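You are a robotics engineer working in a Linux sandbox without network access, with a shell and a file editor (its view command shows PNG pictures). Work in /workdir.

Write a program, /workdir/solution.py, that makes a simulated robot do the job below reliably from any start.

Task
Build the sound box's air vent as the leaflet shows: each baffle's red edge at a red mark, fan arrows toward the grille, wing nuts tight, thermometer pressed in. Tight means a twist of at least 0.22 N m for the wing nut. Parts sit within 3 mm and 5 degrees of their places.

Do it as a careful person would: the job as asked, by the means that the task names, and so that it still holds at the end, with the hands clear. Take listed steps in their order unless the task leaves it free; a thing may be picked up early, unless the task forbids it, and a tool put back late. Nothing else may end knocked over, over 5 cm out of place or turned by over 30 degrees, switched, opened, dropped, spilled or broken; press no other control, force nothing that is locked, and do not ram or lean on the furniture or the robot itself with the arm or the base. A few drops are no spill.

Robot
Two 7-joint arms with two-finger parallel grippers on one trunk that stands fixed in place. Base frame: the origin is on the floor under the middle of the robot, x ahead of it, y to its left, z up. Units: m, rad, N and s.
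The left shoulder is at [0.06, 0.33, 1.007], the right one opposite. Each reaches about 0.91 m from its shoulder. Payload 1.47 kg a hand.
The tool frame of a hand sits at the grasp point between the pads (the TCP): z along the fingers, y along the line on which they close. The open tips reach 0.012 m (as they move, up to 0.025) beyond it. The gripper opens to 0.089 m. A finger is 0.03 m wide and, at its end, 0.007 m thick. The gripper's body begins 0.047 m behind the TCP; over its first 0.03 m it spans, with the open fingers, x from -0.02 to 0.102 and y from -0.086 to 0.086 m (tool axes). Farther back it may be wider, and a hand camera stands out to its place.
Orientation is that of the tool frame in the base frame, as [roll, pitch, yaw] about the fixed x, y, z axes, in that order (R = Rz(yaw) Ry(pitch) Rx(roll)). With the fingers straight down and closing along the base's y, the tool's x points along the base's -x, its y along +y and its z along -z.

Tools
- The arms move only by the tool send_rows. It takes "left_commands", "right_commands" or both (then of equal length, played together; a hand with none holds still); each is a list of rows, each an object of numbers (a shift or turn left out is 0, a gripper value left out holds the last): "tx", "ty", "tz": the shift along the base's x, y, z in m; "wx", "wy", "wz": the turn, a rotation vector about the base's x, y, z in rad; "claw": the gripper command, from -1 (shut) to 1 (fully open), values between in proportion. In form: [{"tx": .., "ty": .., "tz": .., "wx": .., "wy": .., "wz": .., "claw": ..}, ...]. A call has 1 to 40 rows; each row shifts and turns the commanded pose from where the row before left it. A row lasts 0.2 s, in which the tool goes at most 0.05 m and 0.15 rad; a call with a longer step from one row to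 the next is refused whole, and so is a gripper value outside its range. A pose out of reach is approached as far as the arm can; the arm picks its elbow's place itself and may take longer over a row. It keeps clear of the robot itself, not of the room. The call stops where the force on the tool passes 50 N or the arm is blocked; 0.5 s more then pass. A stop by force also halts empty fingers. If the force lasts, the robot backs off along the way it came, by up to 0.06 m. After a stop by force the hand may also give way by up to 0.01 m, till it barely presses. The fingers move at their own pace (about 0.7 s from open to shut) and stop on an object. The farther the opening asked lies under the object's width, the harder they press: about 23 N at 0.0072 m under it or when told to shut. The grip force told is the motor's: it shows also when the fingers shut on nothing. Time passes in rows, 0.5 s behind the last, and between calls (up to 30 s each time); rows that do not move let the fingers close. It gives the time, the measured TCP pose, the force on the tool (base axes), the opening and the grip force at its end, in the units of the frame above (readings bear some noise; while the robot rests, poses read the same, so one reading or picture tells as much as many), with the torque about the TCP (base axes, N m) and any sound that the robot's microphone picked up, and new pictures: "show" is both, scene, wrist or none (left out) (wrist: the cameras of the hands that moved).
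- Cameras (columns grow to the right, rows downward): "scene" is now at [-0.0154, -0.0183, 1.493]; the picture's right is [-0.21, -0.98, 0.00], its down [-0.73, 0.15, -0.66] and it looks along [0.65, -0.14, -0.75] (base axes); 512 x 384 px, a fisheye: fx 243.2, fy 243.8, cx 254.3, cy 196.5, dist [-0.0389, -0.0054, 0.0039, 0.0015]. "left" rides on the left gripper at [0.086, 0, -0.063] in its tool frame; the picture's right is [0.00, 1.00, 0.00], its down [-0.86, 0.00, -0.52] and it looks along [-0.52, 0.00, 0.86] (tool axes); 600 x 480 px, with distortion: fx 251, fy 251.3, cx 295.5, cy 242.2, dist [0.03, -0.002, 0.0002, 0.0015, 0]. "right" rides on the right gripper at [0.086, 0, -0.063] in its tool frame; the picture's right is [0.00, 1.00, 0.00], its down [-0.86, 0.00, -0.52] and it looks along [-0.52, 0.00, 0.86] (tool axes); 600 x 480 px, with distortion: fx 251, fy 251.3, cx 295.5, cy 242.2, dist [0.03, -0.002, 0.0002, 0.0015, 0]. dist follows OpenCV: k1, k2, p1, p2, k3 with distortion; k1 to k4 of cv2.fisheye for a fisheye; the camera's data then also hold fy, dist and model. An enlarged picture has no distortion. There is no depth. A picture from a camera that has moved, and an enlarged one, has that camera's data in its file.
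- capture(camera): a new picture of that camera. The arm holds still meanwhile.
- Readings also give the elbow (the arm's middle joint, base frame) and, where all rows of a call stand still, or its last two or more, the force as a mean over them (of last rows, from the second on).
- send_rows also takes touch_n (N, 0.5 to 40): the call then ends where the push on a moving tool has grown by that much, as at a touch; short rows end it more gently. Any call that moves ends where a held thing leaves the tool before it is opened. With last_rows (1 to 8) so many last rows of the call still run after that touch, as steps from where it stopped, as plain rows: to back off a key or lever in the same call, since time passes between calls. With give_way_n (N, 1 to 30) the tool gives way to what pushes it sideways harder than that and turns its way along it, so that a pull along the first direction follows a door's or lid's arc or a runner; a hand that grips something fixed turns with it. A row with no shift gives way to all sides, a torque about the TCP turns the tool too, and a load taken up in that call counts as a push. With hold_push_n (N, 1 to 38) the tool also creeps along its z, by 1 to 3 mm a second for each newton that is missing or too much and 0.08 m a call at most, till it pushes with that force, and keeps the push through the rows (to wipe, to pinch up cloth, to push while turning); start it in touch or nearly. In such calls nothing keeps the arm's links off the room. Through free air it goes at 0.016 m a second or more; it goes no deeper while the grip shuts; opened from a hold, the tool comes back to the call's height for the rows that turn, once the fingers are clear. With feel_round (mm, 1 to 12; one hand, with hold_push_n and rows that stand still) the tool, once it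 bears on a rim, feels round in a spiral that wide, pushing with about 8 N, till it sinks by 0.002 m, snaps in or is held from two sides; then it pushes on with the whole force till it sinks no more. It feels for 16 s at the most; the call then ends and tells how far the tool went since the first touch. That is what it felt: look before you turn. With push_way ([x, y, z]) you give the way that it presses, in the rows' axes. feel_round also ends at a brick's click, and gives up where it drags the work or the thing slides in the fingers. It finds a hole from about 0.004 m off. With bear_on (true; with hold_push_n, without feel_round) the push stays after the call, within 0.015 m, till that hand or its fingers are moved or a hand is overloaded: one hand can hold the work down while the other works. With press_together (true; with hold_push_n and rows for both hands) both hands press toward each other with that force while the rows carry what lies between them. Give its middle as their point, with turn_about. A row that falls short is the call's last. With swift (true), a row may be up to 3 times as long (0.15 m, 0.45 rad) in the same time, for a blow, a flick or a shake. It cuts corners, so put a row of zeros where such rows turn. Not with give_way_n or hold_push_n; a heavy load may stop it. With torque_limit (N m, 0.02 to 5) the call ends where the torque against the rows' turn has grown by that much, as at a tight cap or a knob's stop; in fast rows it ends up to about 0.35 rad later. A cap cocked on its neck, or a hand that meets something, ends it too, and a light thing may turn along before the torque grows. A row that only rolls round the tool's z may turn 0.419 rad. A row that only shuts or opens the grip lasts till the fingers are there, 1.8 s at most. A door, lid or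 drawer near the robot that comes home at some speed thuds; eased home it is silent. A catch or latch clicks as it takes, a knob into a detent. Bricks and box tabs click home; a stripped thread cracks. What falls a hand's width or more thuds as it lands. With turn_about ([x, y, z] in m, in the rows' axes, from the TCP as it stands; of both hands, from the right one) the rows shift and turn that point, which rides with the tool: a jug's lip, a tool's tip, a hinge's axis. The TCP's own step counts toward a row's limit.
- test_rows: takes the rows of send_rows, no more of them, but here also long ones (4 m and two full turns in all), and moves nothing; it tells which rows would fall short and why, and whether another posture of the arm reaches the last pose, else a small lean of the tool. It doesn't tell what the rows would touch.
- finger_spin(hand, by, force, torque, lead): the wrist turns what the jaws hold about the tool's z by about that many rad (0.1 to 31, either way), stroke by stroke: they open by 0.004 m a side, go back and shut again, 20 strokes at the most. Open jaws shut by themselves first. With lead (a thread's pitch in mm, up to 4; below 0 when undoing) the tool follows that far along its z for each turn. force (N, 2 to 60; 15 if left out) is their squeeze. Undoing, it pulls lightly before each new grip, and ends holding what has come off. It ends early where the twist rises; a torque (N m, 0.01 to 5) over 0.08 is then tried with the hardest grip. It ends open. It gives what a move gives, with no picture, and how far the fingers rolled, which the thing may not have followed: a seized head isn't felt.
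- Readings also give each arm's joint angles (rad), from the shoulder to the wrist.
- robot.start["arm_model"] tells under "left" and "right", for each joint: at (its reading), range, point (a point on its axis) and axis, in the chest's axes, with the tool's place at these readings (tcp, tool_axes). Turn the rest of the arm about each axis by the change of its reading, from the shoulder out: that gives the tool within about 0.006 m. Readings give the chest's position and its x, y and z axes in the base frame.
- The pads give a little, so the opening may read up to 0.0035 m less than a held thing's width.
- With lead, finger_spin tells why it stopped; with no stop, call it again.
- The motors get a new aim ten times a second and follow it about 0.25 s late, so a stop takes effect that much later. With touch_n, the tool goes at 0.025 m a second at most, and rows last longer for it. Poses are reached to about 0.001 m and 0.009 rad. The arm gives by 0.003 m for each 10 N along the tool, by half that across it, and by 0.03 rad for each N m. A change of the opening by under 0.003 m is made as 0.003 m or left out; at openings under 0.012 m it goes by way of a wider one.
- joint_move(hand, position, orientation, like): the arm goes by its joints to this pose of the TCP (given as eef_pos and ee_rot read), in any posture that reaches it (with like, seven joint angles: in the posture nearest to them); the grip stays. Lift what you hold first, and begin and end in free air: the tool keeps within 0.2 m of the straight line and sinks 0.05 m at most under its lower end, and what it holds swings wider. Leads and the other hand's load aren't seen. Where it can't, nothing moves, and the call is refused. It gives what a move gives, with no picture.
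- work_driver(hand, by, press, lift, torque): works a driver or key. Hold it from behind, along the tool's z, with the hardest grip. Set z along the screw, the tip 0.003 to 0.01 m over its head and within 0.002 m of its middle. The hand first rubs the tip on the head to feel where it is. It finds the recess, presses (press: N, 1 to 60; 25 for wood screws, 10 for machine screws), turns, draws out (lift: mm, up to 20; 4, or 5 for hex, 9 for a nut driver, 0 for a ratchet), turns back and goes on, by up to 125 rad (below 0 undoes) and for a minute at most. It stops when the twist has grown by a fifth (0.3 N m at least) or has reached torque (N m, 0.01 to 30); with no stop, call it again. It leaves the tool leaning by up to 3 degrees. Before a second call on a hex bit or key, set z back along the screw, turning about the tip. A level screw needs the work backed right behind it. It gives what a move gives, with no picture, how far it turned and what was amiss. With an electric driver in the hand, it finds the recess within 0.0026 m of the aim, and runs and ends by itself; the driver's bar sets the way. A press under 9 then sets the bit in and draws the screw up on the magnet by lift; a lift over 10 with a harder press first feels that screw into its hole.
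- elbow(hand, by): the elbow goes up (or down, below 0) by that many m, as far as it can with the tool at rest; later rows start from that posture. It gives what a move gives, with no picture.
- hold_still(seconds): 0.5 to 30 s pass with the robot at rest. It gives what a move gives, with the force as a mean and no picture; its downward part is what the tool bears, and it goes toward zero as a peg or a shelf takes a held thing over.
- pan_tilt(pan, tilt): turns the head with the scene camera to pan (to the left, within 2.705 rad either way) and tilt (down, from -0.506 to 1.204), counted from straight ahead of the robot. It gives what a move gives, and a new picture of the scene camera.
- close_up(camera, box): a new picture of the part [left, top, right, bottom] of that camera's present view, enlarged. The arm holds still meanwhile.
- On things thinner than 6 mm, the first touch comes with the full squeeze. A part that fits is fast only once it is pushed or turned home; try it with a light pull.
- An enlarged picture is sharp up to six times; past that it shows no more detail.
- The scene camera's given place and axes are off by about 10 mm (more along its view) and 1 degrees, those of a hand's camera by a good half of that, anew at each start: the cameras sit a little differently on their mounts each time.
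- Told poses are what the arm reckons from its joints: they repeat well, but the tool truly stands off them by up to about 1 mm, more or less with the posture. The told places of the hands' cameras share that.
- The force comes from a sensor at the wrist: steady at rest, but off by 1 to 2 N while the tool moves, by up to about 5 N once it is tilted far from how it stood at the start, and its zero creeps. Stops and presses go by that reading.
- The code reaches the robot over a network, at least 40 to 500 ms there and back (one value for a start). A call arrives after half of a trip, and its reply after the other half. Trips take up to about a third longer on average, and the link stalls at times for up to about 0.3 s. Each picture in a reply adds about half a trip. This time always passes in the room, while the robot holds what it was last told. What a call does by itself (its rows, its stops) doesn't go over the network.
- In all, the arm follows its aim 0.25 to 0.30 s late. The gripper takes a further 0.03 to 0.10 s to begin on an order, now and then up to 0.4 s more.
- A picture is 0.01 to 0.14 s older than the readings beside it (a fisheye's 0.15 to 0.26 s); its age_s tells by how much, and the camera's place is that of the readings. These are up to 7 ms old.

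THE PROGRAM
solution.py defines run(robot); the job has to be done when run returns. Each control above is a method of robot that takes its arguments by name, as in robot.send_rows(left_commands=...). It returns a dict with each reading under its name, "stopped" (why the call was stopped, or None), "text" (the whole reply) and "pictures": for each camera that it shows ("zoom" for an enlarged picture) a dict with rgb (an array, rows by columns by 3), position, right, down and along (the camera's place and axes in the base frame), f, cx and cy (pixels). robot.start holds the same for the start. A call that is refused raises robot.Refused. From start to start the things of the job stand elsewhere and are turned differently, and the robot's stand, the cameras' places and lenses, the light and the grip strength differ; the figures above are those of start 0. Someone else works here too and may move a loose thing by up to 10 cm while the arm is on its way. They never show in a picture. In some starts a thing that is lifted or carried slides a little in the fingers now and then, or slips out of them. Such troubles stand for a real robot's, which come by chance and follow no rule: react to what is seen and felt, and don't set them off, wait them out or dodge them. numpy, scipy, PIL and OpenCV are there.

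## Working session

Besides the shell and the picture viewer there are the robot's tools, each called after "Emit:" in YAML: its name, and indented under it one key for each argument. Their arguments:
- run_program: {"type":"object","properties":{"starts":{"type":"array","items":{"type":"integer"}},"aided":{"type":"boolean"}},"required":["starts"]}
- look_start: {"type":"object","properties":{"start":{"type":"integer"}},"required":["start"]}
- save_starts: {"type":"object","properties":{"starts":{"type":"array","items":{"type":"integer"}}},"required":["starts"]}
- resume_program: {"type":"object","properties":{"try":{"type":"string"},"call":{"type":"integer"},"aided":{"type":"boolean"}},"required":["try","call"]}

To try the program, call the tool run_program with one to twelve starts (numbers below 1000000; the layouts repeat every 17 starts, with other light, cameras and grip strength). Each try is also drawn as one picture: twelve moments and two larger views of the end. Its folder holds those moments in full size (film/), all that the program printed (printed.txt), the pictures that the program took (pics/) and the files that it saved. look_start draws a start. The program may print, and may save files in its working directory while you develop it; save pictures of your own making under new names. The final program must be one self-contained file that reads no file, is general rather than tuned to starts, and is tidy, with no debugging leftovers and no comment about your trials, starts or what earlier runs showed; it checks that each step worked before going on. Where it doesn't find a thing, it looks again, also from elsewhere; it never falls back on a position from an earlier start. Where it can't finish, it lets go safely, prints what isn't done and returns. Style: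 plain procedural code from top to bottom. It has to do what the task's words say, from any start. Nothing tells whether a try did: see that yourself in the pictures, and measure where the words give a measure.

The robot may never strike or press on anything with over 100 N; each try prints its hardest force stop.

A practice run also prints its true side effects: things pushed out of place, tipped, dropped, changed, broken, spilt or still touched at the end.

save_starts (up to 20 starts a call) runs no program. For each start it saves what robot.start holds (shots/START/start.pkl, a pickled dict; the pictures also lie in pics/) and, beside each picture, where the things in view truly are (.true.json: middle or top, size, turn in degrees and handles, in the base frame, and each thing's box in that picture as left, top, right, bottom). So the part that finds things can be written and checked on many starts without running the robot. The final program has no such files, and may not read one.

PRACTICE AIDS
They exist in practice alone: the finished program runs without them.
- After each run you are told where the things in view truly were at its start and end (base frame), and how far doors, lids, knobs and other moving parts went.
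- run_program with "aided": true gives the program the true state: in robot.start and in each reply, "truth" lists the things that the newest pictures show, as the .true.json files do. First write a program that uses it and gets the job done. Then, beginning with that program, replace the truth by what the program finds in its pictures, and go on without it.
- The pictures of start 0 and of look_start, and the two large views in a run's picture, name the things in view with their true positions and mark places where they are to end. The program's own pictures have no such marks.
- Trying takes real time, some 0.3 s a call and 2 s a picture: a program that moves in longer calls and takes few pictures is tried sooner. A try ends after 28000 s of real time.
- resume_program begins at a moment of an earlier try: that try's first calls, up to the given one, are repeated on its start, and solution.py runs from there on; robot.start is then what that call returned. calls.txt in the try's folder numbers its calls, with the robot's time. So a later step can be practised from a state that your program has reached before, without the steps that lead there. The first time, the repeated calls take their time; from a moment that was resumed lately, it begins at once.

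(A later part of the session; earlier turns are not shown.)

```bash
cd /workdir; cat dev/p5_colours.py dev/p6_find.py
```

```text
# ---------------------------------------------------------------- finding a shape by its colours

COLOURS = {    # ranges of warmth, tint and light, as logarithms and counted from the table top's
    "table": ((-0.10, 0.10), (-0.06, 0.06), (-0.9, 0.4)),
    "wood": ((0.52, 1.20), (-0.22, -0.05), (-0.5, 1.2)),
    "brown": ((0.48, 0.78), (-0.06, 0.08), (-1.6, -0.05)),
    "red": ((1.00, 2.20), (0.55, 1.40), (-1.6, 0.2)),
    "orange": ((1.15, 2.60), (-0.45, 0.35), (-1.4, 0.4)),
    "green": ((-0.15, 0.45), (-1.30, -0.35), (-1.5, 0.5)),
    "blue": ((-0.80, -0.25), (-0.20, 0.05), (-1.4, 0.3)),
    "white": ((0.24, 0.46), (-0.09, 0.04), (0.0, 1.3)),
    "black": ((0.16, 0.44), (-0.10, 0.14), (-3.5, -0.25)),
    "steel": ((0.11, 0.44), (-0.06, 0.06), (-0.9, 1.4))}
TABLE_COLOUR = {}    # camera -> warmth, tint and light of the table top in its last picture
TABLE_RIM = []       # the corners of the table top


def colour_maps(view):
    """How well each pixel has each colour, in percent."""
    if "colours" not in view:
        red, green, blue = cv2.split(np.log(cv2.GaussianBlur(view["rgb"].astype(np.float32), (0, 0), 1.0) + 4.0))
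        looks = np.dstack([red - blue, red + blue - 2 * green, green])
        if view["camera"] in TABLE_COLOUR:
            table = np.all(np.abs(looks - TABLE_COLOUR[view["camera"]]) < [0.09, 0.06, 1.2], 2)
        else:
            table = (looks[..., 0] < min(-0.08, np.percentile(looks[..., 0], 2) + 0.12)) & (green > 3.7)
        if table.mean() > 0.01 or view["camera"] not in TABLE_COLOUR:
            TABLE_COLOUR[view["camera"]] = np.median(looks[table], 0)
        looks -= TABLE_COLOUR[view["camera"]]
        maps = np.full((len(COLOURS),) + green.shape, 100, np.uint8)
        for layer, ranges in zip(maps, COLOURS.values()):
            for values, (low, high), soft in zip(cv2.split(looks), ranges, (0.08, 0.06, 0.3)):
                layer[:] = layer * np.clip(0.7 + np.minimum(values - low, high - values) / soft, 0, 1)
        black = maps[list(COLOURS).index("black")]
        black[(looks[..., 2] < -1.1) & (looks[..., 0] < 0.44) & (np.abs(looks[..., 1]) < 0.25)] = 100
        maps[:, [0, -1]] = maps[:, :, [0, -1]] = 40
        view["colours"] = maps
    return view["colours"]


def colour_map(view, colour):
    return colour_maps(view)[list(COLOURS).index(colour)]


def pixel_of(view, points):
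    spots = np.clip(project(view, points) + 0.5, 0, np.array(view["rgb"].shape[1::-1]) - 1).astype(int)
    return spots[..., 1], spots[..., 0]


def on_level(view, spots, z):
    """The points at height z that pixels show."""
    rays = np.c_[(spots - [view["cx"], view["cy"]]) / view["f"], np.ones(len(spots))] @ eye(view)[:3, :3].T
    return eye(view)[:3, 3] + rays * ((z - eye(view)[2, 3]) / np.minimum(rays[:, 2], -1e-3))[:, None]


def find_table(view):
    top = cv2.morphologyEx((colour_map(view, "table") > 60).astype(np.uint8), cv2.MORPH_OPEN, np.ones((15, 15)))
    _, labels, stats, _ = cv2.connectedComponentsWithStats(top)
    large = 1 + np.flatnonzero(stats[1:, 4] > 0.1 * stats[1:, 4].max())
    rim = cv2.convexHull(cv2.findNonZero(np.isin(labels, large).astype(np.uint8)))
    TABLE_RIM[:] = on_level(view, cv2.approxPolyDP(rim, 4, True)[:, 0], TABLE)


def inside_table(points):
    """How far points lie inside the table's rim."""
    rim = np.array(TABLE_RIM)
    inward = unit(np.cross(np.roll(rim, -1, 0) - rim, UP))
    inward *= np.sign(np.sum((rim.mean(0) - rim) * inward, 1))[:, None]
    return (points @ inward.T - np.sum(rim * inward, 1)).min(-1)


def hull_mask(view, points, margin):
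    mask = np.zeros(view["rgb"].shape[:2], np.uint8)
    corners = cv2.convexHull(project(view, points).astype(np.int32))
    cv2.fillConvexPoly(mask, corners, 1)
    return np.flatnonzero(cv2.polylines(mask, [corners], True, 1, 2 * margin))


def unclaimed_colours(name, view):
    """The colour maps, made undecided beside the table and where other known things account for them."""
    if "on table" not in view:
        rows, columns = view["rgb"].shape[:2]
        spots = np.stack(np.meshgrid(spread(0, columns, 6), spread(0, rows, 6)), 2)
        points = on_level(view, spots.reshape(-1, 2), TABLE)
        free = ((inside_table(points) > 5 * MM) & ~behind_arms(view, points, 5 * MM)).reshape(spots.shape[:2])
        maps = np.maximum(colour_maps(view), (100 - colour_map(view, "table")) // 4)
        view["on table"] = np.where(cv2.resize(free.astype(np.uint8), (columns, rows)), maps, np.uint8(40))
    maps = view["on table"].copy()
    for other, T in PLACE.items():
        hull = carry(T, shape(other)["hull"])
        hull = hull[carry(inverse(eye(view)), hull)[:, 2] > 0.02]
        if other != name and len(hull):
            mask = hull_mask(view, hull, 12 if other == "leaflet" else 4)
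            for colour, layer in enumerate(maps.reshape(len(maps), -1)):
                own = other in ("leaflet", "filter", "grille", "fan") or colour in shape(other)["patches"][:, 7]
                layer[mask] = np.clip(layer[mask], 35, 45 if own else 100)
    return maps


def colour_score(patches, poses, view, maps):
    """For each pose: how much of the picture has the colours that the patches ask for, and what share.
    Steel counts only where it faces up, as elsewhere it mirrors what lies around it."""
    seen = (inverse(eye(view)) @ poses).astype(np.float32)
    patches = patches.astype(np.float32)
    x, y, z = (seen[:, k, :3] @ patches[:, :3].T + seen[:, k, 3:] for k in range(3))
    scale = np.float32(view["f"]) / np.maximum(z, 0.01)
    column = np.clip(x * scale + np.float32(view["cx"] + 0.5), 0, maps.shape[2] - 1).astype(np.int32)
    row = np.clip(y * scale + np.float32(view["cy"] + 0.5), 0, maps.shape[1] - 1).astype(np.int32)
    percent = maps.take((patches[:, 7].astype(np.int32) * maps.shape[1] + row) * maps.shape[2] + column)
    origin = inverse(seen)[:, :3, 3]
    facing = origin @ patches[:, 3:6].T - np.sum(patches[:, :3] * patches[:, 3:6], 1)
    area = np.maximum(facing, 0) / np.linalg.norm(origin, axis=1, keepdims=True) * patches[:, 6]
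    area *= (patches[:, 7] != list(COLOURS).index("steel")) | (poses[:, 2, :3] @ patches[:, 3:6].T > 0.25)
    of_colour = (patches[:, 7:] == np.unique(patches[:, 7])).astype(np.float32)
    weight = np.sqrt(area @ of_colour + 1e-12)
    score = np.sum((area * (percent / np.float32(100) - 0.5)) @ of_colour / weight, 1)
    return score, 0.5 + score / (weight.sum(1) + 1e-9)


def colour_share(name, T, view):
    """The share of what should be seen of a thing that has the right colour; less where little is in sight."""
    patches, origin = shape(name)["patches"], carry(inverse(T), eye(view)[None, :3, 3])
    patches = patches[np.sum((origin - patches[:, :3]) * patches[:, 3:6], 1) > 0]
    seen = in_sight(name, T, view, patches[:, :3])
    if not seen.any():
        return 0.0
    return colour_score(patches[seen], T[None], view, colour_maps(view))[1][0] * min(1.0, 5 * seen.mean())


def match(name, T, views, steps, starts=0):
    """The pose near T that suits the pictures best in edges and colours, and its merit from 0 to 1."""
    best, least = (T, 0.0), 0.6 * (list(COLOURS).index("steel") in shape(name)["patches"][:, 7])
    mixes = np.r_[np.zeros((1, len(steps))), np.random.default_rng(0).normal(size=(starts, len(steps)))]
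    for pose, sizes in zip(nudge(T, mixes @ steps), itertools.cycle([(0.7, 0.5, 0.3, 0.15), (0.3, 0.2)])):
        for size in sizes:
            pose, share = fit(name, pose, views, size * steps)
        merit = share * max([least] + [colour_share(name, pose, view) for view in views])
        if merit > best[1] + 0.02:
            best = pose, merit
        if merit > 0.85:
            break
    return best


def joint_score(patches, poses, views, maps):
    return sum(colour_score(patches, poses, view, layers)[0] for view, layers in zip(views, maps))


def colour_fit(patches, T, views, maps, steps):
    chance = np.random.default_rng(0)
    for scatter in np.geomspace(1.0, 0.15, 2 * len(steps) - 1):
        poses = np.r_[T[None], nudge(T, scatter * chance.normal(size=(120, len(steps))) @ steps)]
        T = poses[np.argmax(joint_score(patches, poses, views, maps))]
    return T


def guesses(patches, view, maps, stances):
    """Poses, in the given stances at any heading, that put some patch on a pixel of its colour."""
    chance, poses = np.random.default_rng(0), [np.zeros((0, 4, 4))]
    for colour in np.unique(patches[:, 7]):
        spots = np.argwhere(cv2.erode(maps[int(colour)], np.ones((2, 2))) > 60)[:, ::-1]
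        spots = spots[inside_table(on_level(view, spots, stances[0, 2, 3] + patches[:, 2].mean())) > -0.03]
        if len(spots):
            T = turn("z", chance.uniform(0, 360, 20000)) @ chance.choice(stances, 20000)
            points = carry(T, chance.choice(patches[patches[:, 7] == colour, :3], 20000)[:, None])[:, 0]
            T[:, :3, 3] += on_level(view, chance.choice(spots, 20000), points[:, 2]) - points
            poses.append(T[inside_table(T[:, :3, 3]) > 0])
    return np.concatenate(poses)


def best_by_place(poses, scores, size, each):
    """Poses in the order of their scores, but only so many out of each square of the table."""
    poses = poses[np.argsort(-scores)]
    cell = np.floor(poses[:, :2, 3] / size) @ [1000, 1]
    keep = [np.flatnonzero(cell == k)[:each] for k in np.unique(cell)]
    return poses[np.sort(np.concatenate(keep))] if keep else poses


def search(name, views, stances, tilt=0.0, tries=9):
    """The poses at which pictures may show a thing, each with its merit, the best first."""
    patches, radius = shape(name)["patches"], shape(name)["radius"]
    maps = [unclaimed_colours(name, view) for view in views]
    poses = np.concatenate([guesses(patches, view, layers, stances) for view, layers in zip(views, maps)])
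    few = np.concatenate([np.random.default_rng(0).permutation(patches[patches[:, 7] == colour])[:24]
                          for colour in np.unique(patches[:, 7])])
    for some, keep in ((few, 4000), (patches, 1500)):
        scores = np.concatenate([joint_score(some, batch, views, maps) for batch in np.array_split(poses, 16)])
        poses = best_by_place(poses, scores, 2 * radius, keep // 4)[:keep]
    size, found = np.clip(0.1 * radius / MM, 3, 12), []
    while len(poses) and len(found) < tries:
        T = colour_fit(patches, poses[0], views, maps, play((size, size, tilt / 2), (tilt, tilt, 6 + tilt / 2)))
        found.append(match(name, T, views, play((size, size, 1.5 + tilt / 2), (0.4 + tilt / 2, 0.4 + tilt / 2, 9)) * 0.7))
        if sum(apart(found[-1][0], other, 0.0) < radius for other, _ in found) > 0.4 * tries:
            poses = poses[np.linalg.norm((poses - poses[0])[:, :3, 3], axis=1) > radius]
        else:
            poses = poses[np.linalg.norm(carry(poses - poses[0], radius * np.eye(3)), axis=2).max(1) > 0.3 * radius]
    return sorted(found, key=lambda item: -item[1]) or [(np.eye(4), 0.0)]


def stances_of(name):
    """The ways in which a thing rests on the table or in its holder, apart from place and heading."""
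    if kind(name) in PLATES:
        poses = [shift(z=(PLATES[kind(name)][1] + 3) * MM)]
    elif kind(name) == "wing nut":
        poses = combine(shift(z=[0.06, 0.0, 0.022, 0.114]), shift(z=[0.0, 8.5 * MM]) @ turn("x", [0.0, 112.0]))
    elif name == "thermometer":
        poses = shift(z=np.array([21.6, 21, 6, 76, 127]) * MM) @ turn("x", [72.7, 91, 180, 0, 0])
    elif name == "leaflet":
        poses = [shift(z=0.1365) @ turn("x", 60.0)]
    else:
        poses = [np.eye(4)]
    return shift(z=TABLE) @ np.array(poses)


def fallen_stances(name):
    """Ways in which a thing may lie after a fall: flat or anyhow, on the table or on something else."""
    chance = np.random.default_rng(0)
    poses = np.tile(turn("y", 90.0 * (kind(name) in PLATES)), (6000, 1, 1))
    poses[1000:, :3, :3] = Rotation.from_quat(chance.normal(size=(5000, 4))).as_matrix()
    lowest = carry(poses, shape(name)["hull"])[..., 2].min(1)
    return shift(z=TABLE - lowest + np.maximum(chance.uniform(-0.06, 0.115, 6000), 0)) @ poses


# ---------------------------------------------------------------- knowing where the things are

BAFFLES = ["baffle %d" % k for k in (1, 2, 3, 4)]
NUTS = ["wing nut 1", "wing nut 2"]
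THINGS = ["duct", "leaflet", "lid", "nut holder", "rack 1", "rack 2", *BAFFLES, "filter", "grille", "fan", "thermometer"]
PARTS = ["lid", *BAFFLES, "filter", "grille", "fan", "thermometer", *NUTS]


def note(name, T):
    """Keeps a thing's pose; the parts that are built in go with the duct."""
    PLACE[name] = T
    if name in BUILT:
        BUILT[name] = inverse(PLACE["duct"]) @ T
    if name == "duct":
        PLACE.update({part: T @ local for part, local in BUILT.items() if part in PLACE})


def sample(layer, view, T, half, pitch):
    """A picture's values on a square grid in the x-y plane of a pose, and the grid's x and y."""
    x, y = np.meshgrid(*[spread(-half, half, pitch) * MM] * 2)
    return layer[pixel_of(view, carry(T, np.stack([x, y, 0 * x], 2)))].astype(float), x, y


def fan_vote(T, view):
    """Above 0 if the fan's arrows point along the pose's x: by their barbs, and by the label that they point to."""
    labels, arrows = (combine(turns, shift(z=z * MM)) for turns, z in ((turn("y", [90.0, -90.0]), 12.6), (symmetries("fan"), 46.1)))
    vote = 0.0
    for spot in np.r_[labels, arrows]:
        facing = unit(carry(inverse(T @ spot), eye(view)[None, :3, 3]))[0, 2]
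        if facing > 0.3 and in_sight("fan", T, view, carry(spot, square(np.zeros(3), 0.01))).all():
            orange, x, y = sample(colour_map(view, "orange") > 50, view, T @ spot, 12, 0.5)
            if abs(spot[0, 2]) > 0.5:
                vote += facing * spot[0, 2] * np.sign(orange.mean() - 0.2)
            elif 0.03 < orange.mean() < 0.3:
                barbs = orange * (y - np.average(y, weights=orange)) ** 2
                vote += facing * np.clip((np.average(x, weights=barbs) - np.average(x, weights=orange)) / MM, -1, 1)
    return vote


def bars_vote(T, view):
    """Above 0 if the grille's bars run along the pose's y."""
    if abs(unit(carry(inverse(T), eye(view)[None, :3, 3]))[0, 0]) < 0.4:
        return 0.0
    light = sample(view["rgb"][..., 1], view, T @ turn("y", 90.0), 30, 1.0)[0]
    return np.log((np.abs(np.diff(light.mean(0))).mean() + 0.5) / (np.abs(np.diff(light.mean(1))).mean() + 0.5))


def right_way_round(name, T, views):
    """Tells apart those poses of the fan and of the grille that have the same outline."""
    if name == "fan" and sum(fan_vote(T, view) for view in views) < 0:
        return T @ turn("z", 180.0)
    if name == "grille" and len(views) > 1 and sum(bars_vote(T, view) for view in views) < -0.3:
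        return T @ turn("x", 90.0)
    return T


def follow(name, view, mm=5.0):
    """Looks for a thing near its known pose. Gives the merit with which it is there, or 0."""
    T, merit = match(name, PLACE[name], [view], play((mm, mm, 0.5), (0.4, 0.4, min(0.4 / shape(name)["radius"], 7))), 7)
    if merit < (0.62 if name in ("duct", "lid") else 0.4):
        return 0.0
    note(name, right_way_round(name, T, [view]))
    return merit


def take_stock(names, view):
    """Finds things in the head's picture. The second round profits from knowing the others."""
    for least in (0.1, 0.4):
        for name in names:
            known = follow(name, view) if name in PLACE else 0.0
            if known < 0.65:
                last = PLACE.pop(name, None)
                T, merit = search(name, [view], stances_of(name))[0]
                if max(known, merit) > least:
                    note(name, last if known > merit - 0.05 else right_way_round(name, T, [view]))
                elif last is not None:
                    DOUBT.setdefault(name, last[:3, 3])


def views_of(spot, half):
    """Pictures of a spot from three sides, by the nearer hand."""
    hand, views = "left" if spot[1] > 0 else "right", []
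    park(OTHER[hand])
    for lean, toward in ((36, -80), (0, 0), (36, 80)):
        aim_camera(hand, spot, 0.26, 0.0, lean, toward)
        if opening(hand) < 0.085:
            jaws(hand, 0.089)
        views.append(close_view(hand, square(spot, half)))
    return views


def credit(name, T, views):
    """How far a find is believed: not if it is under the table or drawn on the leaflet, by half if one picture alone shows it."""
    hull = carry(T, shape(name)["hull"])
    if hull[:, 2].min() < TABLE - 6 * MM or ("leaflet" in PLACE and gap_to("leaflet", PLACE["leaflet"], hull[None], 0.01)[0] < 0):
        return 0.0
    return 1.0 if sum(in_sight(name, T, view, shape(name)["edges"][:, :3]).mean() > 0.25 for view in views) > 1 else 0.5


def best_find(name, views):
    """The pose at which pictures show a part best, and its merit."""
    best, most = np.eye(4), 0.0
    for stances, tilt, tries, lead in ((stances_of(name), 0.0, 9, 1.0), (fallen_stances(name), 12.0, 15, 1.15)):
        needed = lead * most
        for T, merit in search(name, views, stances, tilt, tries) if most < 0.7 else ():
            merit *= credit(name, T, views)
            if merit > max(most, needed):
                best, most = T, merit
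    if 0.2 < most < 0.7:
        T, merit = match(name, best, views, play(3, 12), 30)
        if merit * credit(name, T, views) > 1.15 * most:
            return T, merit * credit(name, T, views)
    return best, most


def look_for(name):
    """Finds a part with the hands' cameras: first where it is likely to be, then all over the table."""
    likely = [middle_of(name)] if name in PLACE else []
    likely += [DOUBT[name] if name in DOUBT else middle_of("nut holder" if "nut holder" in PLACE else "duct")]
    grid = np.array(list(itertools.product((0.42, 0.6, 0.78), np.arange(-0.62, 0.5, 0.18), [0])))
    spots, tried, most = likely + sorted(grid, key=lambda spot: np.linalg.norm(spot - likely[-1])), [], 0.0
    PLACE.pop(name, None)
    while spots and len(tried) < 20 and most < 0.62 - 0.01 * len(tried):
        spot = np.r_[spots.pop(0)[:2], TABLE + 0.05]
        if all(np.linalg.norm(spot - other) > 0.05 for other in tried):
            tried.append(spot)
            views = views_of(spot, 0.1 + shape(name)["radius"])
            T, merit = best_find(name, views)
            if merit > most:
                best, most = right_way_round(name, T, views), merit
            if merit > 0.2:
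                spots.insert(0, T[:3, 3])
            if len(tried) == 4 and most < 0.5 and name in DOUBT and make_room(DOUBT[name]):
                return look_for(name)
    if most < 0.42:
        raise Trouble("the %s is nowhere to be seen" % kind(name))
    DOUBT.pop(name, None)
    note(name, best)


def survey():
    """Finds, with the head, the things that stand loose; the wing nuts are too small for that."""
    for hand in HANDS:
        park(hand)
    known = list(BUILT) + [name for name, _ in HELD.values()]
    take_stock([name for name in THINGS if name not in known], head_view())
    if "duct" not in PLACE:
        raise Trouble("the duct is not in sight")


def find_duct(view):
    """The duct's pose as the head's camera shows it before it is calibrated."""
    found = search("duct", [view], shift(z=TABLE + np.array([0.0, -0.015, 0.015])), tries=6)
    found = [match("duct", T, [view], play((7, 7, 30), 2.0, eye(view)), 4) for T, _ in found]
    T, merit = max(found, key=lambda item: item[1])
    if merit < 0.55:
        raise Trouble("the duct is not in sight")
    return T


def calibrate(attempt):
    """Measures on the duct how the three cameras sit on their mounts."""
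    for hand in HANDS:
        park(hand)
    PLACE.clear()
    view = head_view()
    find_table(view)
    seen = find_duct(view)
    spot = on_level(view, project(view, carry(seen, 0.105 * UP[None])), TABLE + 0.105)[0]
    note("duct", shift(*spot[:2], TABLE) @ turn("z", heading(seen[:, 0])))
    take_stock(["leaflet"], dict(view, carrier=PLACE["duct"] @ inverse(seen) @ view["carrier"]))
    for hand in HANDS[::-1]:
        target, views = middle_of("duct") + [0, 0.09 * SIDE[hand], 0.045], []
        for side, lean in ((130, 12), (40, 24), (-50, 0), (-140, 36)):
            aim_camera(hand, target, 0.27 + 0.01 * attempt, side * SIDE[hand] + 15 * attempt, lean)
            views.append(close_view(hand, square(target, 0.13)))
        park(hand)
        poses = [match("duct", PLACE["duct"], [one], play((20, 20, 10), (0.8, 0.8, 1.5)), 40)[0] for one in views]
        if not fit_mount(hand, views, poses):
            raise Trouble("the %s camera's pictures of the duct do not agree" % hand)
    MOUNT["scene"] = inverse(view["carrier"]) @ PLACE["duct"] @ inverse(seen) @ eye(view)
    find_table(view)
    NOW["calibrated"] = True
```

```bash
cd /workdir; cat dev/p7_grasp.py
```

```text
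# ---------------------------------------------------------------- choosing a grasp

APPROACH = 0.06
RETREAT = 0.04
LIFT = 0.03
MEETING = np.array([0.42, 0.0, 0.95])    # where one hand passes a thing to the other
RESTING_TILT = {"wing nut": 0.0, "thermometer": 72.7}
SHALLOW = 2.0    # the drawback of a grasp with the very tips of the fingers
LEDGES = {       # what can be pinched on a plate's face: sides, height, distance from the middle, leeway, width, hand's slant
    "baffle": ([90.0], 4, 17, 25, 45, 90.0), "filter": ([0.0], 5, 42.5, 18, 9, 83.0),
    "grille": ([0.0, 90.0, -90.0], 1, 42, 18, 10, 83.0), "fan": ([0.0], 7, 43, 0, 6, 87.0)}


def symmetries(name):
    """The turns after which a thing is as before."""
    flips = turn("y", [0.0, 180.0])
    return {"baffle": flips, "grille": flips, "filter": turn("x", np.arange(0, 360, 90)),
            "fan": turn("x", np.arange(0, 360, 90))}.get(kind(name), flips[:1])


def grasps_of(name):
    """The ways to hold a thing: tool poses in its frame, the width held, the jaws' room around it, and a drawback."""
    sides = pointing_down(np.array([90.0, -90.0]))
    if kind(name) in PLATES:
        thick, half = PLATES[kind(name)]
        places = ((-15, 0.0),) if kind(name) == "baffle" else ((0, 0.0), (-18, 0.4), (18, 0.4))
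        by_edge = [(combine(shift(0, y * MM, (half - depth) * MM), turn("x", np.arange(-60, 61, 5)), sides, shift(z=-6 * MM)),
                    thick * MM, 16 * MM, aside + shallow) for y, aside in places for depth, shallow in ((13, 0.0), (2, 0.4))]
        rims, height, distance, leeway, width, slant = LEDGES[kind(name)]
        ledges = shift(height * MM, np.unique([-leeway, 0, leeway]) * MM, distance * MM)
        by_face = combine(turn("x", rims), turn("z", [0.0, 180.0]), ledges, turn("y", slant), sides, shift(z=-fingertip(width * MM)))
        return by_edge + [(by_face, width * MM, 14 * MM, SHALLOW)]
    if name == "duct":
        return [(combine(shift(8 * MM, y * MM, 95 * MM), turn("z", 90.0), turn("x", np.arange(-20, 21, 10)), sides,
                         shift(z=-6 * MM)), 15 * MM, 20 * MM, 0.0) for y in (49.5, -49.5)]
    if name == "nut holder":
        return [(combine(shift(np.array([-0.065, 0.065]), 0, 0.048), turn("z", 90.0), turn("x", np.arange(-40, 41, 10)), sides,
                         shift(z=-12 * MM)), 60 * MM, 16 * MM, 0.0)]
    if name == "lid":
        tilts = np.arange(-30, 31, 5)
        low = shift(z=(11.5 + 15 * np.abs(np.sin(np.radians(tilts)))) * MM) @ turn("x", tilts)
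        return [(combine(turn("z", 90.0), low, sides, shift(z=-25 * MM)), 18 * MM, 22 * MM, 0.0)]
    if kind(name) == "wing nut":
        tilts = np.arange(0, 31, 10)
        corner = shift(0, (9.5 + 6 * np.tan(np.radians(tilts))) * MM, 4 * MM) @ turn("x", tilts)
        by_wing = combine(turn("z", [90.0, -90.0]), corner, shift(y=15 * MM), sides, shift(z=-fingertip(3 * MM)))
        by_tips = combine(shift(z=15 * MM), turn("z", [0.0, 180.0]), turn("x", -111.0), shift(y=-7 * MM),
                          sides, shift(z=-2.5 * MM - fingertip(52 * MM)))
        astride = combine(shift(z=13 * MM), turn("x", np.arange(-35, 36, 10)), sides, shift(z=3 * MM - fingertip(38 * MM)))
        return [(by_wing, 3 * MM, 17 * MM, 0.0), (shift(z=3 * MM) @ by_wing, 3 * MM, 17 * MM, 0.3),
                (astride, 38 * MM, 12 * MM, 1.5), (by_tips, 38 * MM, 12 * MM, SHALLOW)]
    rolls = turn("z", np.arange(0, 360, 10))
    across = combine(rolls, turn("x", np.arange(0, 141, 10)), sides, shift(z=-16 * MM))
    faces = combine(rolls, turn("x", -90.0), turn("z", 90.0), sides, shift(z=-36 * MM))
    stem = combine(shift(z=-34 * MM), rolls, turn("x", np.arange(60, 131, 10)), sides, shift(z=-20 * MM))
    return [(across, 42 * MM, 12 * MM, 0.0), (faces, 12 * MM, 14 * MM, 0.5), (stem, 3.5 * MM, 14 * MM, 1.0)]


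def waypoints(at, back, lift):
    return [at, at @ shift(z=-back), shift(z=lift) @ at]


def grasp_cost(hand, name, T, grasps, width, back, lift):
    """How awkward each grasp is with the thing at T; endless where the hand does not reach or has no room."""
    at = T @ grasps
    stretch = np.max([stretch_needed(hand, poses) for poses in waypoints(at, back, lift)], 0)
    cost = (2.0 * (1 + at[:, 2, 2]) + 3.0 * (at[:, 2, 2] > -0.3) + 0.5 * np.maximum(-at[:, 2, 0], 0)
            + 12.0 * np.maximum(stretch - 0.58, 0) + np.where((stretch < STRETCH - 0.008) & (at[:, 2, 2] < 0.05), 0, np.inf))
    fine = np.isfinite(cost)
    if fine.any():
        points, radii = hand_balls(width)
        body = radii > 0.01
        radii = radii + 4 * MM * body
        gap = np.min([clearance(carry(poses, points), radii, [name]) for poses in waypoints(at[fine], back, lift)], 0)
        gap = np.minimum(gap, gap_to(name, T, carry(at[fine], points[body]), radii[body] - 4 * MM))
        cost[fine] += np.where(gap > 1.5 * MM, 60.0 * np.maximum(6 * MM - gap, 0), np.inf)
    return cost


def failures_at(poses):
    return sum(np.abs(carry(poses - T, 0.05 * np.eye(3))).max((1, 2)) < 0.012 for T in FAILED)


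def pick_cost(name, at):
    """What speaks against picking a thing up with tool poses: no view of it on the way in, or an earlier failure."""
    sight = np.linspace([0.086, 0, -0.063 - APPROACH], [0.02, 0, -0.01], 14)
    return 0.7 * failures_at(at) + np.where(clearance(carry(at, sight), 5 * MM, [name]) > 0, 0, np.inf)


def grasp_options(name, place, base, seats, lift, ways=None):
    """The ways to take a thing from a place to one of the seats on a base, the likeliest first."""
    options = []
    for hand, T, (grasps, width, room, drawback) in itertools.product(HANDS, place @ symmetries(name), ways or grasps_of(name)):
        first = (drawback + (apart(T, place) > MM) + pick_cost(name, T @ grasps)
                 + grasp_cost(hand, name, T, grasps, width + room, APPROACH, LIFT))
        fine = np.isfinite(first) & ((grasps[:, 2, 2] < -0.999) | (name not in NUTS or not base))
        grasps, first = grasps[fine], first[fine]
        for seat in seats if len(grasps) else ():
            cost = first + grasp_cost(hand, name, pose_of(base) @ seat, grasps, width + 10 * MM, RETREAT, lift)
            options += [{"cost": c, "name": name, "from": T, "hand": hand, "grasp": grasp, "width": width, "room": room,
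                         "shallow": drawback == SHALLOW, "base": base, "seat": seat, "lift": lift}
                        for c, grasp in zip(cost, grasps) if np.isfinite(c)]
    return sorted(options, key=lambda plan: plan["cost"])


def best_option(options):
    """The option for which the arm has the easiest postures at both ends, or None."""
    best = None
    for plan in options[:80]:
        if best and plan["cost"] + 0.3 > best["cost"]:
            break
        ends = [posture_for(plan["hand"], waypoints(T @ plan["grasp"], back, lift)) for T, back, lift in
                ((plan["from"], APPROACH, LIFT), (pose_of(plan["base"]) @ plan["seat"], RETREAT, plan["lift"]))]
        if all(ends) and (not best or plan["cost"] + ends[0][1] + ends[1][1] < best["cost"]):
            best = dict(plan, cost=plan["cost"] + ends[0][1] + ends[1][1])
    return best


def open_spots(name):
    """Spots on the table with room for a thing, the handiest first."""
    spots = np.array(list(itertools.product(np.arange(0.3, 0.7, 0.02), np.arange(-0.72, 0.61, 0.04), [TABLE])))
    room = np.minimum(clearance(spots[:, None] + 0.01 * UP, 0.06, [name, "table"]), inside_table(spots) - 0.06)
    worth = room - 0.15 * np.linalg.norm(spots - [0.42, 0, TABLE], axis=1)
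    return best_by_place(shift(*spots[room > -0.02].T), worth[room > -0.02], 0.12, 1)


def resting_places(name):
    """Spot by spot, the poses in which a thing can be gripped anew: in its rack, in the air, on the table or on the lid."""
    for rack in ("rack 1", "rack 2"):
        if kind(name) in PLATES and rack in PLACE:
            if np.all(np.abs((inverse(PLACE[rack]) @ PLACE[name])[:3, 3] - [0, 0, 0.051]) < [0.1, 0.01, 0.003]):
                yield [PLACE[name] @ turn("z", 180.0)]
    if kind(name) in PLATES:
        yield combine(shift(*MEETING), turn("z", [90.0, -90.0]), turn("y", [45.0, -45.0]), turn("x", np.arange(0, 360, 90)))
        yield combine(shift(*MEETING), turn("z", [0.0, 180.0]), turn("x", np.arange(0, 360, 45)))
    if kind(name) in ("baffle", "grille"):
        return
    stance = shift(z=-shape(name)["hull"][:, 2].min())
    if name == "thermometer":
        stance = shift(z=21.7 * MM) @ turn("x", 81.0) @ turn("z", np.arange(0, 360, 30))
    for spot in open_spots(name)[:25 if kind(name) in PLATES else 4]:
        yield combine(spot, turn("z", np.arange(0, 360, 30)), stance)
    rocking = shift(z=3 * MM) @ turn("x", [25.0, -25.0]) if PLACE[name][2, 2] < 0.5 else np.eye(4)
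    for x, y in itertools.product((-0.14, 0.14), (0.025, -0.025)) if name in NUTS else ():
        yield combine(PLACE["duct"], shift(x, y, 0.114), turn("z", np.arange(0, 360, 30)), rocking)


def pose_of(base):
    return PLACE[base] if base else np.eye(4)


def settled(name, T):
    """The pose that a thing takes once it is let go: a nut rocks upright, the thermometer's tip sinks to the table."""
    if kind(name) not in RESTING_TILT:
        return T
    angle = np.radians(RESTING_TILT[kind(name)]) - np.arccos(min(T[2, 2], 1.0))
    return nudge(T, np.r_[0, 0, 0, angle * unit(np.cross(UP, T[:3, 2]))])


def can_meet(plan, onward):
    """Whether two hands, each coming from its own side, have room to hold a thing together."""
    balls = []
    for one, T in ((plan, plan["seat"] @ plan["grasp"]), (onward, onward["from"] @ onward["grasp"])):
        if T[1, 2] * SIDE[one["hand"]] > -0.2 or plan["hand"] == onward["hand"]:
            return False
        points, radii = hand_balls(one["width"] + one["room"])
        balls += [carry(T, points), radii]
    return (np.linalg.norm(balls[0][:, None] - balls[2], axis=2) - balls[1][:, None] - balls[3]).min() > 8 * MM


def routes_by(name, rests, seats, lift):
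    """A few plans that take a thing to one of the resting poses, from which it can be taken to a seat."""
    options, plans = grasp_options(name, PLACE[name], None, rests, LIFT), []
    in_air = np.allclose(rests[0][:3, 3], MEETING)
    if in_air:
        options = [option for option in options if (option["seat"] @ option["grasp"])[1, 2] * SIDE[option["hand"]] < -0.5]
    while options and len(plans) < 4:
        rest_pose = options[0]["seat"]
        plan = best_option([option for option in options if np.array_equal(option["seat"], rest_pose)])
        options = [option for option in options if not np.array_equal(option["seat"], rest_pose)]
        further = grasp_options(name, settled(name, rest_pose), "duct", seats, lift) if plan else []
        onward = best_option([option for option in further if not in_air or can_meet(plan, option)])
        if onward:
            plans.append(dict(plan, cost=plan["cost"] + onward["cost"], taker=onward if in_air else None))
    return plans


def lift_out(name):
    """A plan that takes a nut, by whatever the fingers get hold of, from a tight or far spot to an open one."""
    hub, headings = (PLACE[name] @ shift(z=7 * MM))[:3, 3], turn("z", np.arange(0, 360, 10))
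    corners = [shift(y=-inset * MM) @ turn("x", lean) @ shift(y=15 * MM)
               for inset, lean in itertools.product((3, 8, 13, 18, 24), range(0, 46, 7)) if inset * np.tan(np.radians(lean)) < 6.1]
    tips = combine(shift(*(hub - 3 * MM * UP)), headings, corners, pointing_down(np.array([90.0, -90.0])))
    points, radii = hand_balls(0.014)
    grasps = inverse(PLACE[name]) @ tips[clearance(carry(tips @ shift(z=-fingertip(0.014)), points), radii, [name]) > 0]
    needed = 2 * np.abs(carry(inverse(grasps), shape(name)["edges"][:, :3])[..., 1]).max(1)
    ways = [(grasps[needed < width] @ shift(z=-fingertip(width)), width, 4 * MM, SHALLOW) for width in (0.03, 0.037, 0.046)]
    seats = combine(open_spots(name)[:1], headings[::6], shift(*(7 * MM * UP - hub)), PLACE[name])
    plan = best_option(grasp_options(name, PLACE[name], None, seats, LIFT, ways))
    return plan and dict(plan, anyhow=True)


def choose_route(names, seats, lift):
    """A plan for one of the things: straight to a seat in the duct or, where that is awkward, to a resting place."""
    plans = list(filter(None, [best_option(grasp_options(name, PLACE[name], "duct", seats, lift)) for name in names]))
    for name in names if all(plan["cost"] > 4 for plan in plans) else ():
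        for rests in resting_places(name):
            found = routes_by(name, rests, seats, lift)
            plans += found
            if found and (len(plans) > 3 or kind(name) in PLATES):
                break
    if not plans and set(names) & set(NUTS):
        return lift_out(names[0])
    return min(plans, key=lambda plan: plan["cost"], default=None)
```

```bash
cd /workdir; cat dev/p8_handle.py
```

```text
# ---------------------------------------------------------------- picking up and putting down

def go_near(hand, poses, higher=0.0):
    """Takes the hand through free air to the first of some poses, in a posture that suits the others too."""
    found = posture_for(hand, poses, joints(hand))
    if not found:
        raise Trouble("the %s hand does not reach" % hand)
    travel(hand, drawn_back(hand, found[0], higher))


def holds(hand, width):
    return -4.5 * MM < opening(hand) - width < 2.5 * MM and opening(hand) > 1.5 * MM


def close_on(plan):
    """Goes the last stretch to a grasp and shuts the fingers."""
    name, hand, at = plan["name"], plan["hand"], plan["from"] @ plan["grasp"]
    if glide(hand, at @ shift(z=-0.045), touch_n=6):
        glide(hand, at @ shift(z=5 * MM * plan["shallow"]), 0.004, touch_n=4)
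    if (inverse(tool(hand)) @ at)[2, 3] > 3.5 * MM:
        glide(hand, at @ shift(z=-APPROACH))
        raise Trouble("the fingers met something on their way to the %s" % kind(name))
    send(hand, [{"claw": -1.0}, STILL])
    if plan.get("anyhow"):
        plan["width"] = opening(hand)
    if not holds(hand, plan["width"]):
        jaws(hand, plan["width"] + plan["room"])
        glide(hand, at @ shift(z=-APPROACH))
        raise Trouble("the fingers did not close on the %s" % kind(name))
    off = (inverse(tool(hand)) @ at)[:3, 3]
    HELD[hand], NOW["plan"] = (name, shift(off[0], 0, off[2]) @ inverse(plan["grasp"])), plan


def take_hold(plan):
    """Looks at a thing from close by and grips it. Tells whether it stood as the plan has it."""
    name, hand, grasp = plan["name"], plan["hand"], plan["grasp"]
    PLACE[name], NOW["plan"] = plan["from"], plan
    at, before, lifted = waypoints(PLACE[name] @ grasp, APPROACH, LIFT)
    park(OTHER[hand])
    draw_clear(hand)
    jaws(hand, plan["width"] + plan["room"])
    go_near(hand, [before, at, lifted])
    if not follow(name, close_view(hand, around(name, 0.015))):
        raise Trouble("the %s is not where it was" % kind(name))
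    if apart(at, PLACE[name] @ grasp) > 0.012:
        return False
    if not plan["base"] and not plan.get("taker"):
        plan["seat"] = nudge(plan["seat"], between(plan["from"], PLACE[name]) * [1, 1, 0, 0, 0, 1])
    plan["from"] = PLACE[name]
    close_on(plan)
    return True


def check_hold(plan):
    if not holds(plan["hand"], plan["width"]):
        raise Trouble("the %s slipped out of the fingers" % kind(plan["name"]))


def let_go(plan):
    hand = plan["hand"]
    HELD.pop(hand)
    jaws(hand, plan["width"] + 10 * MM)
    glide(hand, AIM[hand] @ shift(z=-RETREAT), 0.01)


def hand_pose(plan, height=0.0):
    """The tool's pose with which the held thing is at a height above its seat."""
    return shift(z=height) @ pose_of(plan["base"]) @ plan["seat"] @ inverse(HELD[plan["hand"]][1])


def bring(plan):
    """Lifts the held thing and takes it above its seat, with height to spare in case it has slid in the fingers."""
    hand = plan["hand"]
    free = glide(hand, shift(z=LIFT) @ AIM[hand], 0.005, touch_n=12)
    check_hold(plan)
    if not free:
        raise Trouble("the %s does not come free" % kind(plan["name"]))
    at, behind_it, above = waypoints(hand_pose(plan), RETREAT, plan["lift"])
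    go_near(hand, [above, at, behind_it], 0.025)
    check_hold(plan)


def sight_duct(plan):
    """Checks where the duct stands under the held thing. If it has been moved, finds it and goes there."""
    for _ in range(3):
        if plan["name"] == "lid":
            there = anchor(close_view("scene", around("duct", 0.03)), "duct")
        else:
            there = follow("duct", close_view(plan["hand"], square(hand_pose(plan)[:3, 3], 0.3)))
        if there:
            return
        survey()
        bring(plan)
    raise Trouble("the duct is not where it was")


def sight_load(plan):
    """Measures how the held thing sits in the fingers, unless they hide it."""
    name, hand = plan["name"], plan["hand"]
    if name in NUTS:
        return
    views = [close_view(hand, around(name, 0.025))]
    for camera in (OTHER[hand], "scene") if plan["base"] else ():
        view = close_view(camera, np.r_[around(name, 0.03), around("duct", 0.0)])
        if anchor(view, "duct"):
            views.append(view)
    sag = 5.0 if plan["shallow"] else 0.6
    T, merit = match(name, PLACE[name], views, play((3, 0.4, 3), (sag, 3, 0.6), tool(hand)))
    if merit < 0.75:
        slid, more = match(name, shift(z=-6 * MM) @ T, views, play((8, 0.4, 10), (sag, 8, 0.6), tool(hand)), 12)
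        T = slid if more > 1.1 * merit else T
    HELD[hand] = name, inverse(tool(hand)) @ T


def lower(plan):
    """Lowers the held thing till it bears. Gives the height above its seat at which it does."""
    hand = plan["hand"]
    if glide(hand, hand_pose(plan, plan["lift"] - 2 * MM), 0.004, touch_n=5):
        glide(hand, hand_pose(plan, -3 * MM), 0.003, touch_n=5)
    check_hold(plan)
    return tool(hand)[2, 3] - hand_pose(plan)[2, 3]


def put_down(plan):
    for _ in range(4):
        if plan["base"]:
            sight_duct(plan)
        sight_load(plan)
        if lower(plan) < (3 if plan["base"] else 14) * MM:
            return let_go(plan)
        glide(plan["hand"], hand_pose(plan, plan["lift"] + 0.01), 0.01)
    raise Trouble("the %s does not go down into its place" % kind(plan["name"]))


def hand_over(plan):
    """Has the other hand take the held thing. Gives the plan by which that hand holds it."""
    taker = plan["taker"]
    glide(plan["hand"], hand_pose(plan))
    sight_load(plan)
    taker["from"] = PLACE[plan["name"]] @ inverse(plan["seat"]) @ taker["from"]
    at, before, lifted = waypoints(taker["from"] @ taker["grasp"], APPROACH, LIFT)
    jaws(taker["hand"], taker["width"] + taker["room"])
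    go_near(taker["hand"], [before, at, lifted])
    close_on(taker)
    let_go(plan)
    park(plan["hand"])
    return taker


def empty_hands():
    """Puts what a hand still holds back where it came from or, failing that, straight down."""
    for hand, (name, _) in list(HELD.items()):
        plan = dict(NOW["plan"], base=None, seat=NOW["plan"]["from"], lift=LIFT)
        if holds(hand, plan["width"]) and not plan.get("fast"):
            try:
                if apart(tool(hand), hand_pose(plan)) > 0.01:
                    bring(plan)
                    sight_load(plan)
                    lower(plan)
            except Trouble as trouble:
                print("Trouble:", trouble)
            if holds(hand, plan["width"]):
                glide(hand, shift(z=TABLE - AIM[hand][2, 3]) @ AIM[hand], 0.005, touch_n=4)
        if not holds(hand, plan["width"]):
            DOUBT[name] = PLACE.pop(name)[:3, 3]
        let_go(plan)


def riders_on(name):
    """The parts that go along when a thing is slid."""
    edge = shape(name)["hull"].max(0)[:2]
    return [part for part in PARTS if part in PLACE and np.all(np.abs(carry(inverse(PLACE[name]), middle_of(part)[None])[0, :2]) < edge)]


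def slide(name, goals):
    """Slides the duct or the nut holder to the first of some poses to which the way is free. Tells whether there was one."""
    riders, start = riders_on(name), PLACE[name]
    for goal in goals:
        way = nudge(PLACE[name], np.linspace(0, between(PLACE[name], goal), 8))
        gap = clearance(carry(way, shape(name)["hull"]), 0.0, [name, "table"] + riders)
        plan = gap.min() >= min(gap[0] - MM, 8 * MM) and best_option(grasp_options(name, PLACE[name], None, [goal], 0.0))
        if plan and take_hold(plan):
            plan["fast"] = True
            glide(plan["hand"], hand_pose(plan), 0.003)
            let_go(plan)
            PLACE.update({part: PLACE[name] @ inverse(start) @ PLACE[part] for part in riders})
            return True
    return False


def make_room(point):
    """Slides the nut holder aside if it may hem in a part that fell at a point. Tells whether it did."""
    name = "nut holder"
    if name not in PLACE or name in HOME or gap_to(name, PLACE[name], np.r_[point[:2], TABLE][None, None], 0.07)[0] > 0:
        return False
    home = PLACE[name]
    steps = carry(turn("z", np.arange(0, 360, 15)), np.outer([0.04, 0.08, 0.12, 0.16], [1, 0, 0])).reshape(-1, 3)
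    goals = shift(*steps.T) @ home
    hulls = carry(goals, shape(name)["hull"])
    room = np.minimum(clearance(hulls, 0.02, [name, "table"] + riders_on(name)), inside_table(hulls).min(1))
    order = np.argsort(-room - 0.2 * np.linalg.norm(steps, axis=1))
    if slide(name, goals[order[room[order] > -0.012]]):
        HOME[name] = home
    return name in HOME


def reach_for(name, point, leans, step=np.zeros(3)):
    """Takes shut fingers above a point of a thing, with room for a step. Gives the hand and its pose there, or None."""
    tips = combine(shift(*point), turn("z", np.arange(0, 360, 30)), turn("x", leans), pointing_down(np.arange(0, 360, 90)),
                   shift(z=-fingertip(0.0)))
    options = []
    for hand in HANDS:
        costs = np.mean([grasp_cost(hand, name, shift(*part) @ PLACE[name], inverse(PLACE[name]) @ tips, 0.0, 0.0, LIFT)
                         for part in np.linspace(0 * step, step, 6)], 0)
        costs += 0.7 * failures_at(tips) + np.abs(tips[:, :3, 0] @ unit(step)) + 2 * np.any(step) * np.abs(tips[:, 2, 0])
        options += [(cost, hand, tip) for cost, tip in zip(costs, tips) if np.isfinite(cost)]
    for _, hand, at in sorted(options, key=lambda option: option[0]):
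        poses = [shift(z=LIFT) @ at, at, shift(*step) @ at]
        found = posture_for(hand, poses)
        if found and found[1] < 1.5 + 5 * np.linalg.norm(step):
            park(OTHER[hand])
            jaws(hand, 0.0)
            go_near(hand, poses)
            return hand, at
    return None, None


def drag_out(name):
    """Draws a fallen thing to where there is more room to take it, with the fingertips behind it or else on top of it."""
    middle, hull = middle_of(name), carry(PLACE[name], shape(name)["hull"])
    hull[:, 2] = np.maximum(hull[:, 2], hull[:, 2].min() + 4.5 * MM)
    steps = carry(turn("z", np.arange(0, 360, 10)), np.outer([0.03, 0.06, 0.09, 0.13, 0.17], [1, 0, 0])).reshape(-1, 3)
    gaps = np.array([clearance(hull + share * steps[:, None], 0.0, [name, "table"]) for share in np.linspace(0, 1, 9)])
    room = np.minimum(clearance((middle + steps)[:, None] + 0.1 * UP, 0.07, [name, "table"]), gaps[-1])
    worth = np.minimum(room, 0.025) - 0.1 * np.linalg.norm(steps, axis=1) - np.maximum(middle[0] + steps[:, 0] - 0.68, 0)
    worth += np.random.default_rng(len(FAILED)).uniform(0, 0.004, len(steps))
    fine = ((gaps.min(0) > min(gaps[0, 0], 0) - 2 * MM) & (inside_table(middle + steps) > shape(name)["radius"] + 0.03)
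            & (middle[2] < TABLE + 0.04))
    steps = steps[fine][np.argsort(-worth[fine])]
    for some in (steps[:8], steps[8:24]):
        for share, step in itertools.product((1.0, 0.75, 0.5, 0.0), some):
            back = share * (np.max((middle - hull) @ unit(step)) + 0.017) * unit(step)
            stroke = step + share * 0.008 * unit(step)
            hand, at = reach_for(name, middle - back + 8 * MM * UP, [0, 15, 30, 45], stroke)
            if hand:
                DOUBT[name] = middle + step / 2
                FAILED.append(at)
                if not glide(hand, shift(z=-0.024) @ at, 0.003, touch_n=3):
                    send(hand, [STILL] * 2 + rows_for(np.r_[stroke, 0, 0, 0], 0.005), hold_push_n=3, push_way=[0, 0, -1])
                glide(hand, shift(z=LIFT) @ AIM[hand])
                PLACE[name] = shift(*step) @ PLACE[name]
                return
    raise Trouble("no hand can bring the %s to its place" % kind(name))


def fetch(names, seats, lift):
    """Brings one of the things above a seat in the duct, a fallen one first. Gives the plan by which it is held."""
    loose = [name for name in names if name not in BUILT]
    for _ in range(6):
        fallen = [name for name in loose if len(loose) > 1 and abs(PLACE[name][2, 2]) < 0.98]
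        plan = choose_route(fallen, seats, lift) or choose_route([name for name in loose if name not in fallen], seats, lift)
        if not plan:
            name = (fallen or loose)[0]
            if not make_room(middle_of(name)):
                drag_out(name)
            look_for(name)
        elif take_hold(plan):
            bring(plan)
            if plan.get("taker"):
                plan = hand_over(plan)
                bring(plan)
            if plan["base"]:
                return plan
            put_down(plan)
            PLACE[plan["name"]] = settled(plan["name"], plan["seat"])
            if plan["shallow"]:
                look_for(plan["name"])
    raise Trouble("the %s could not be taken the right way" % kind(names[0]))
```

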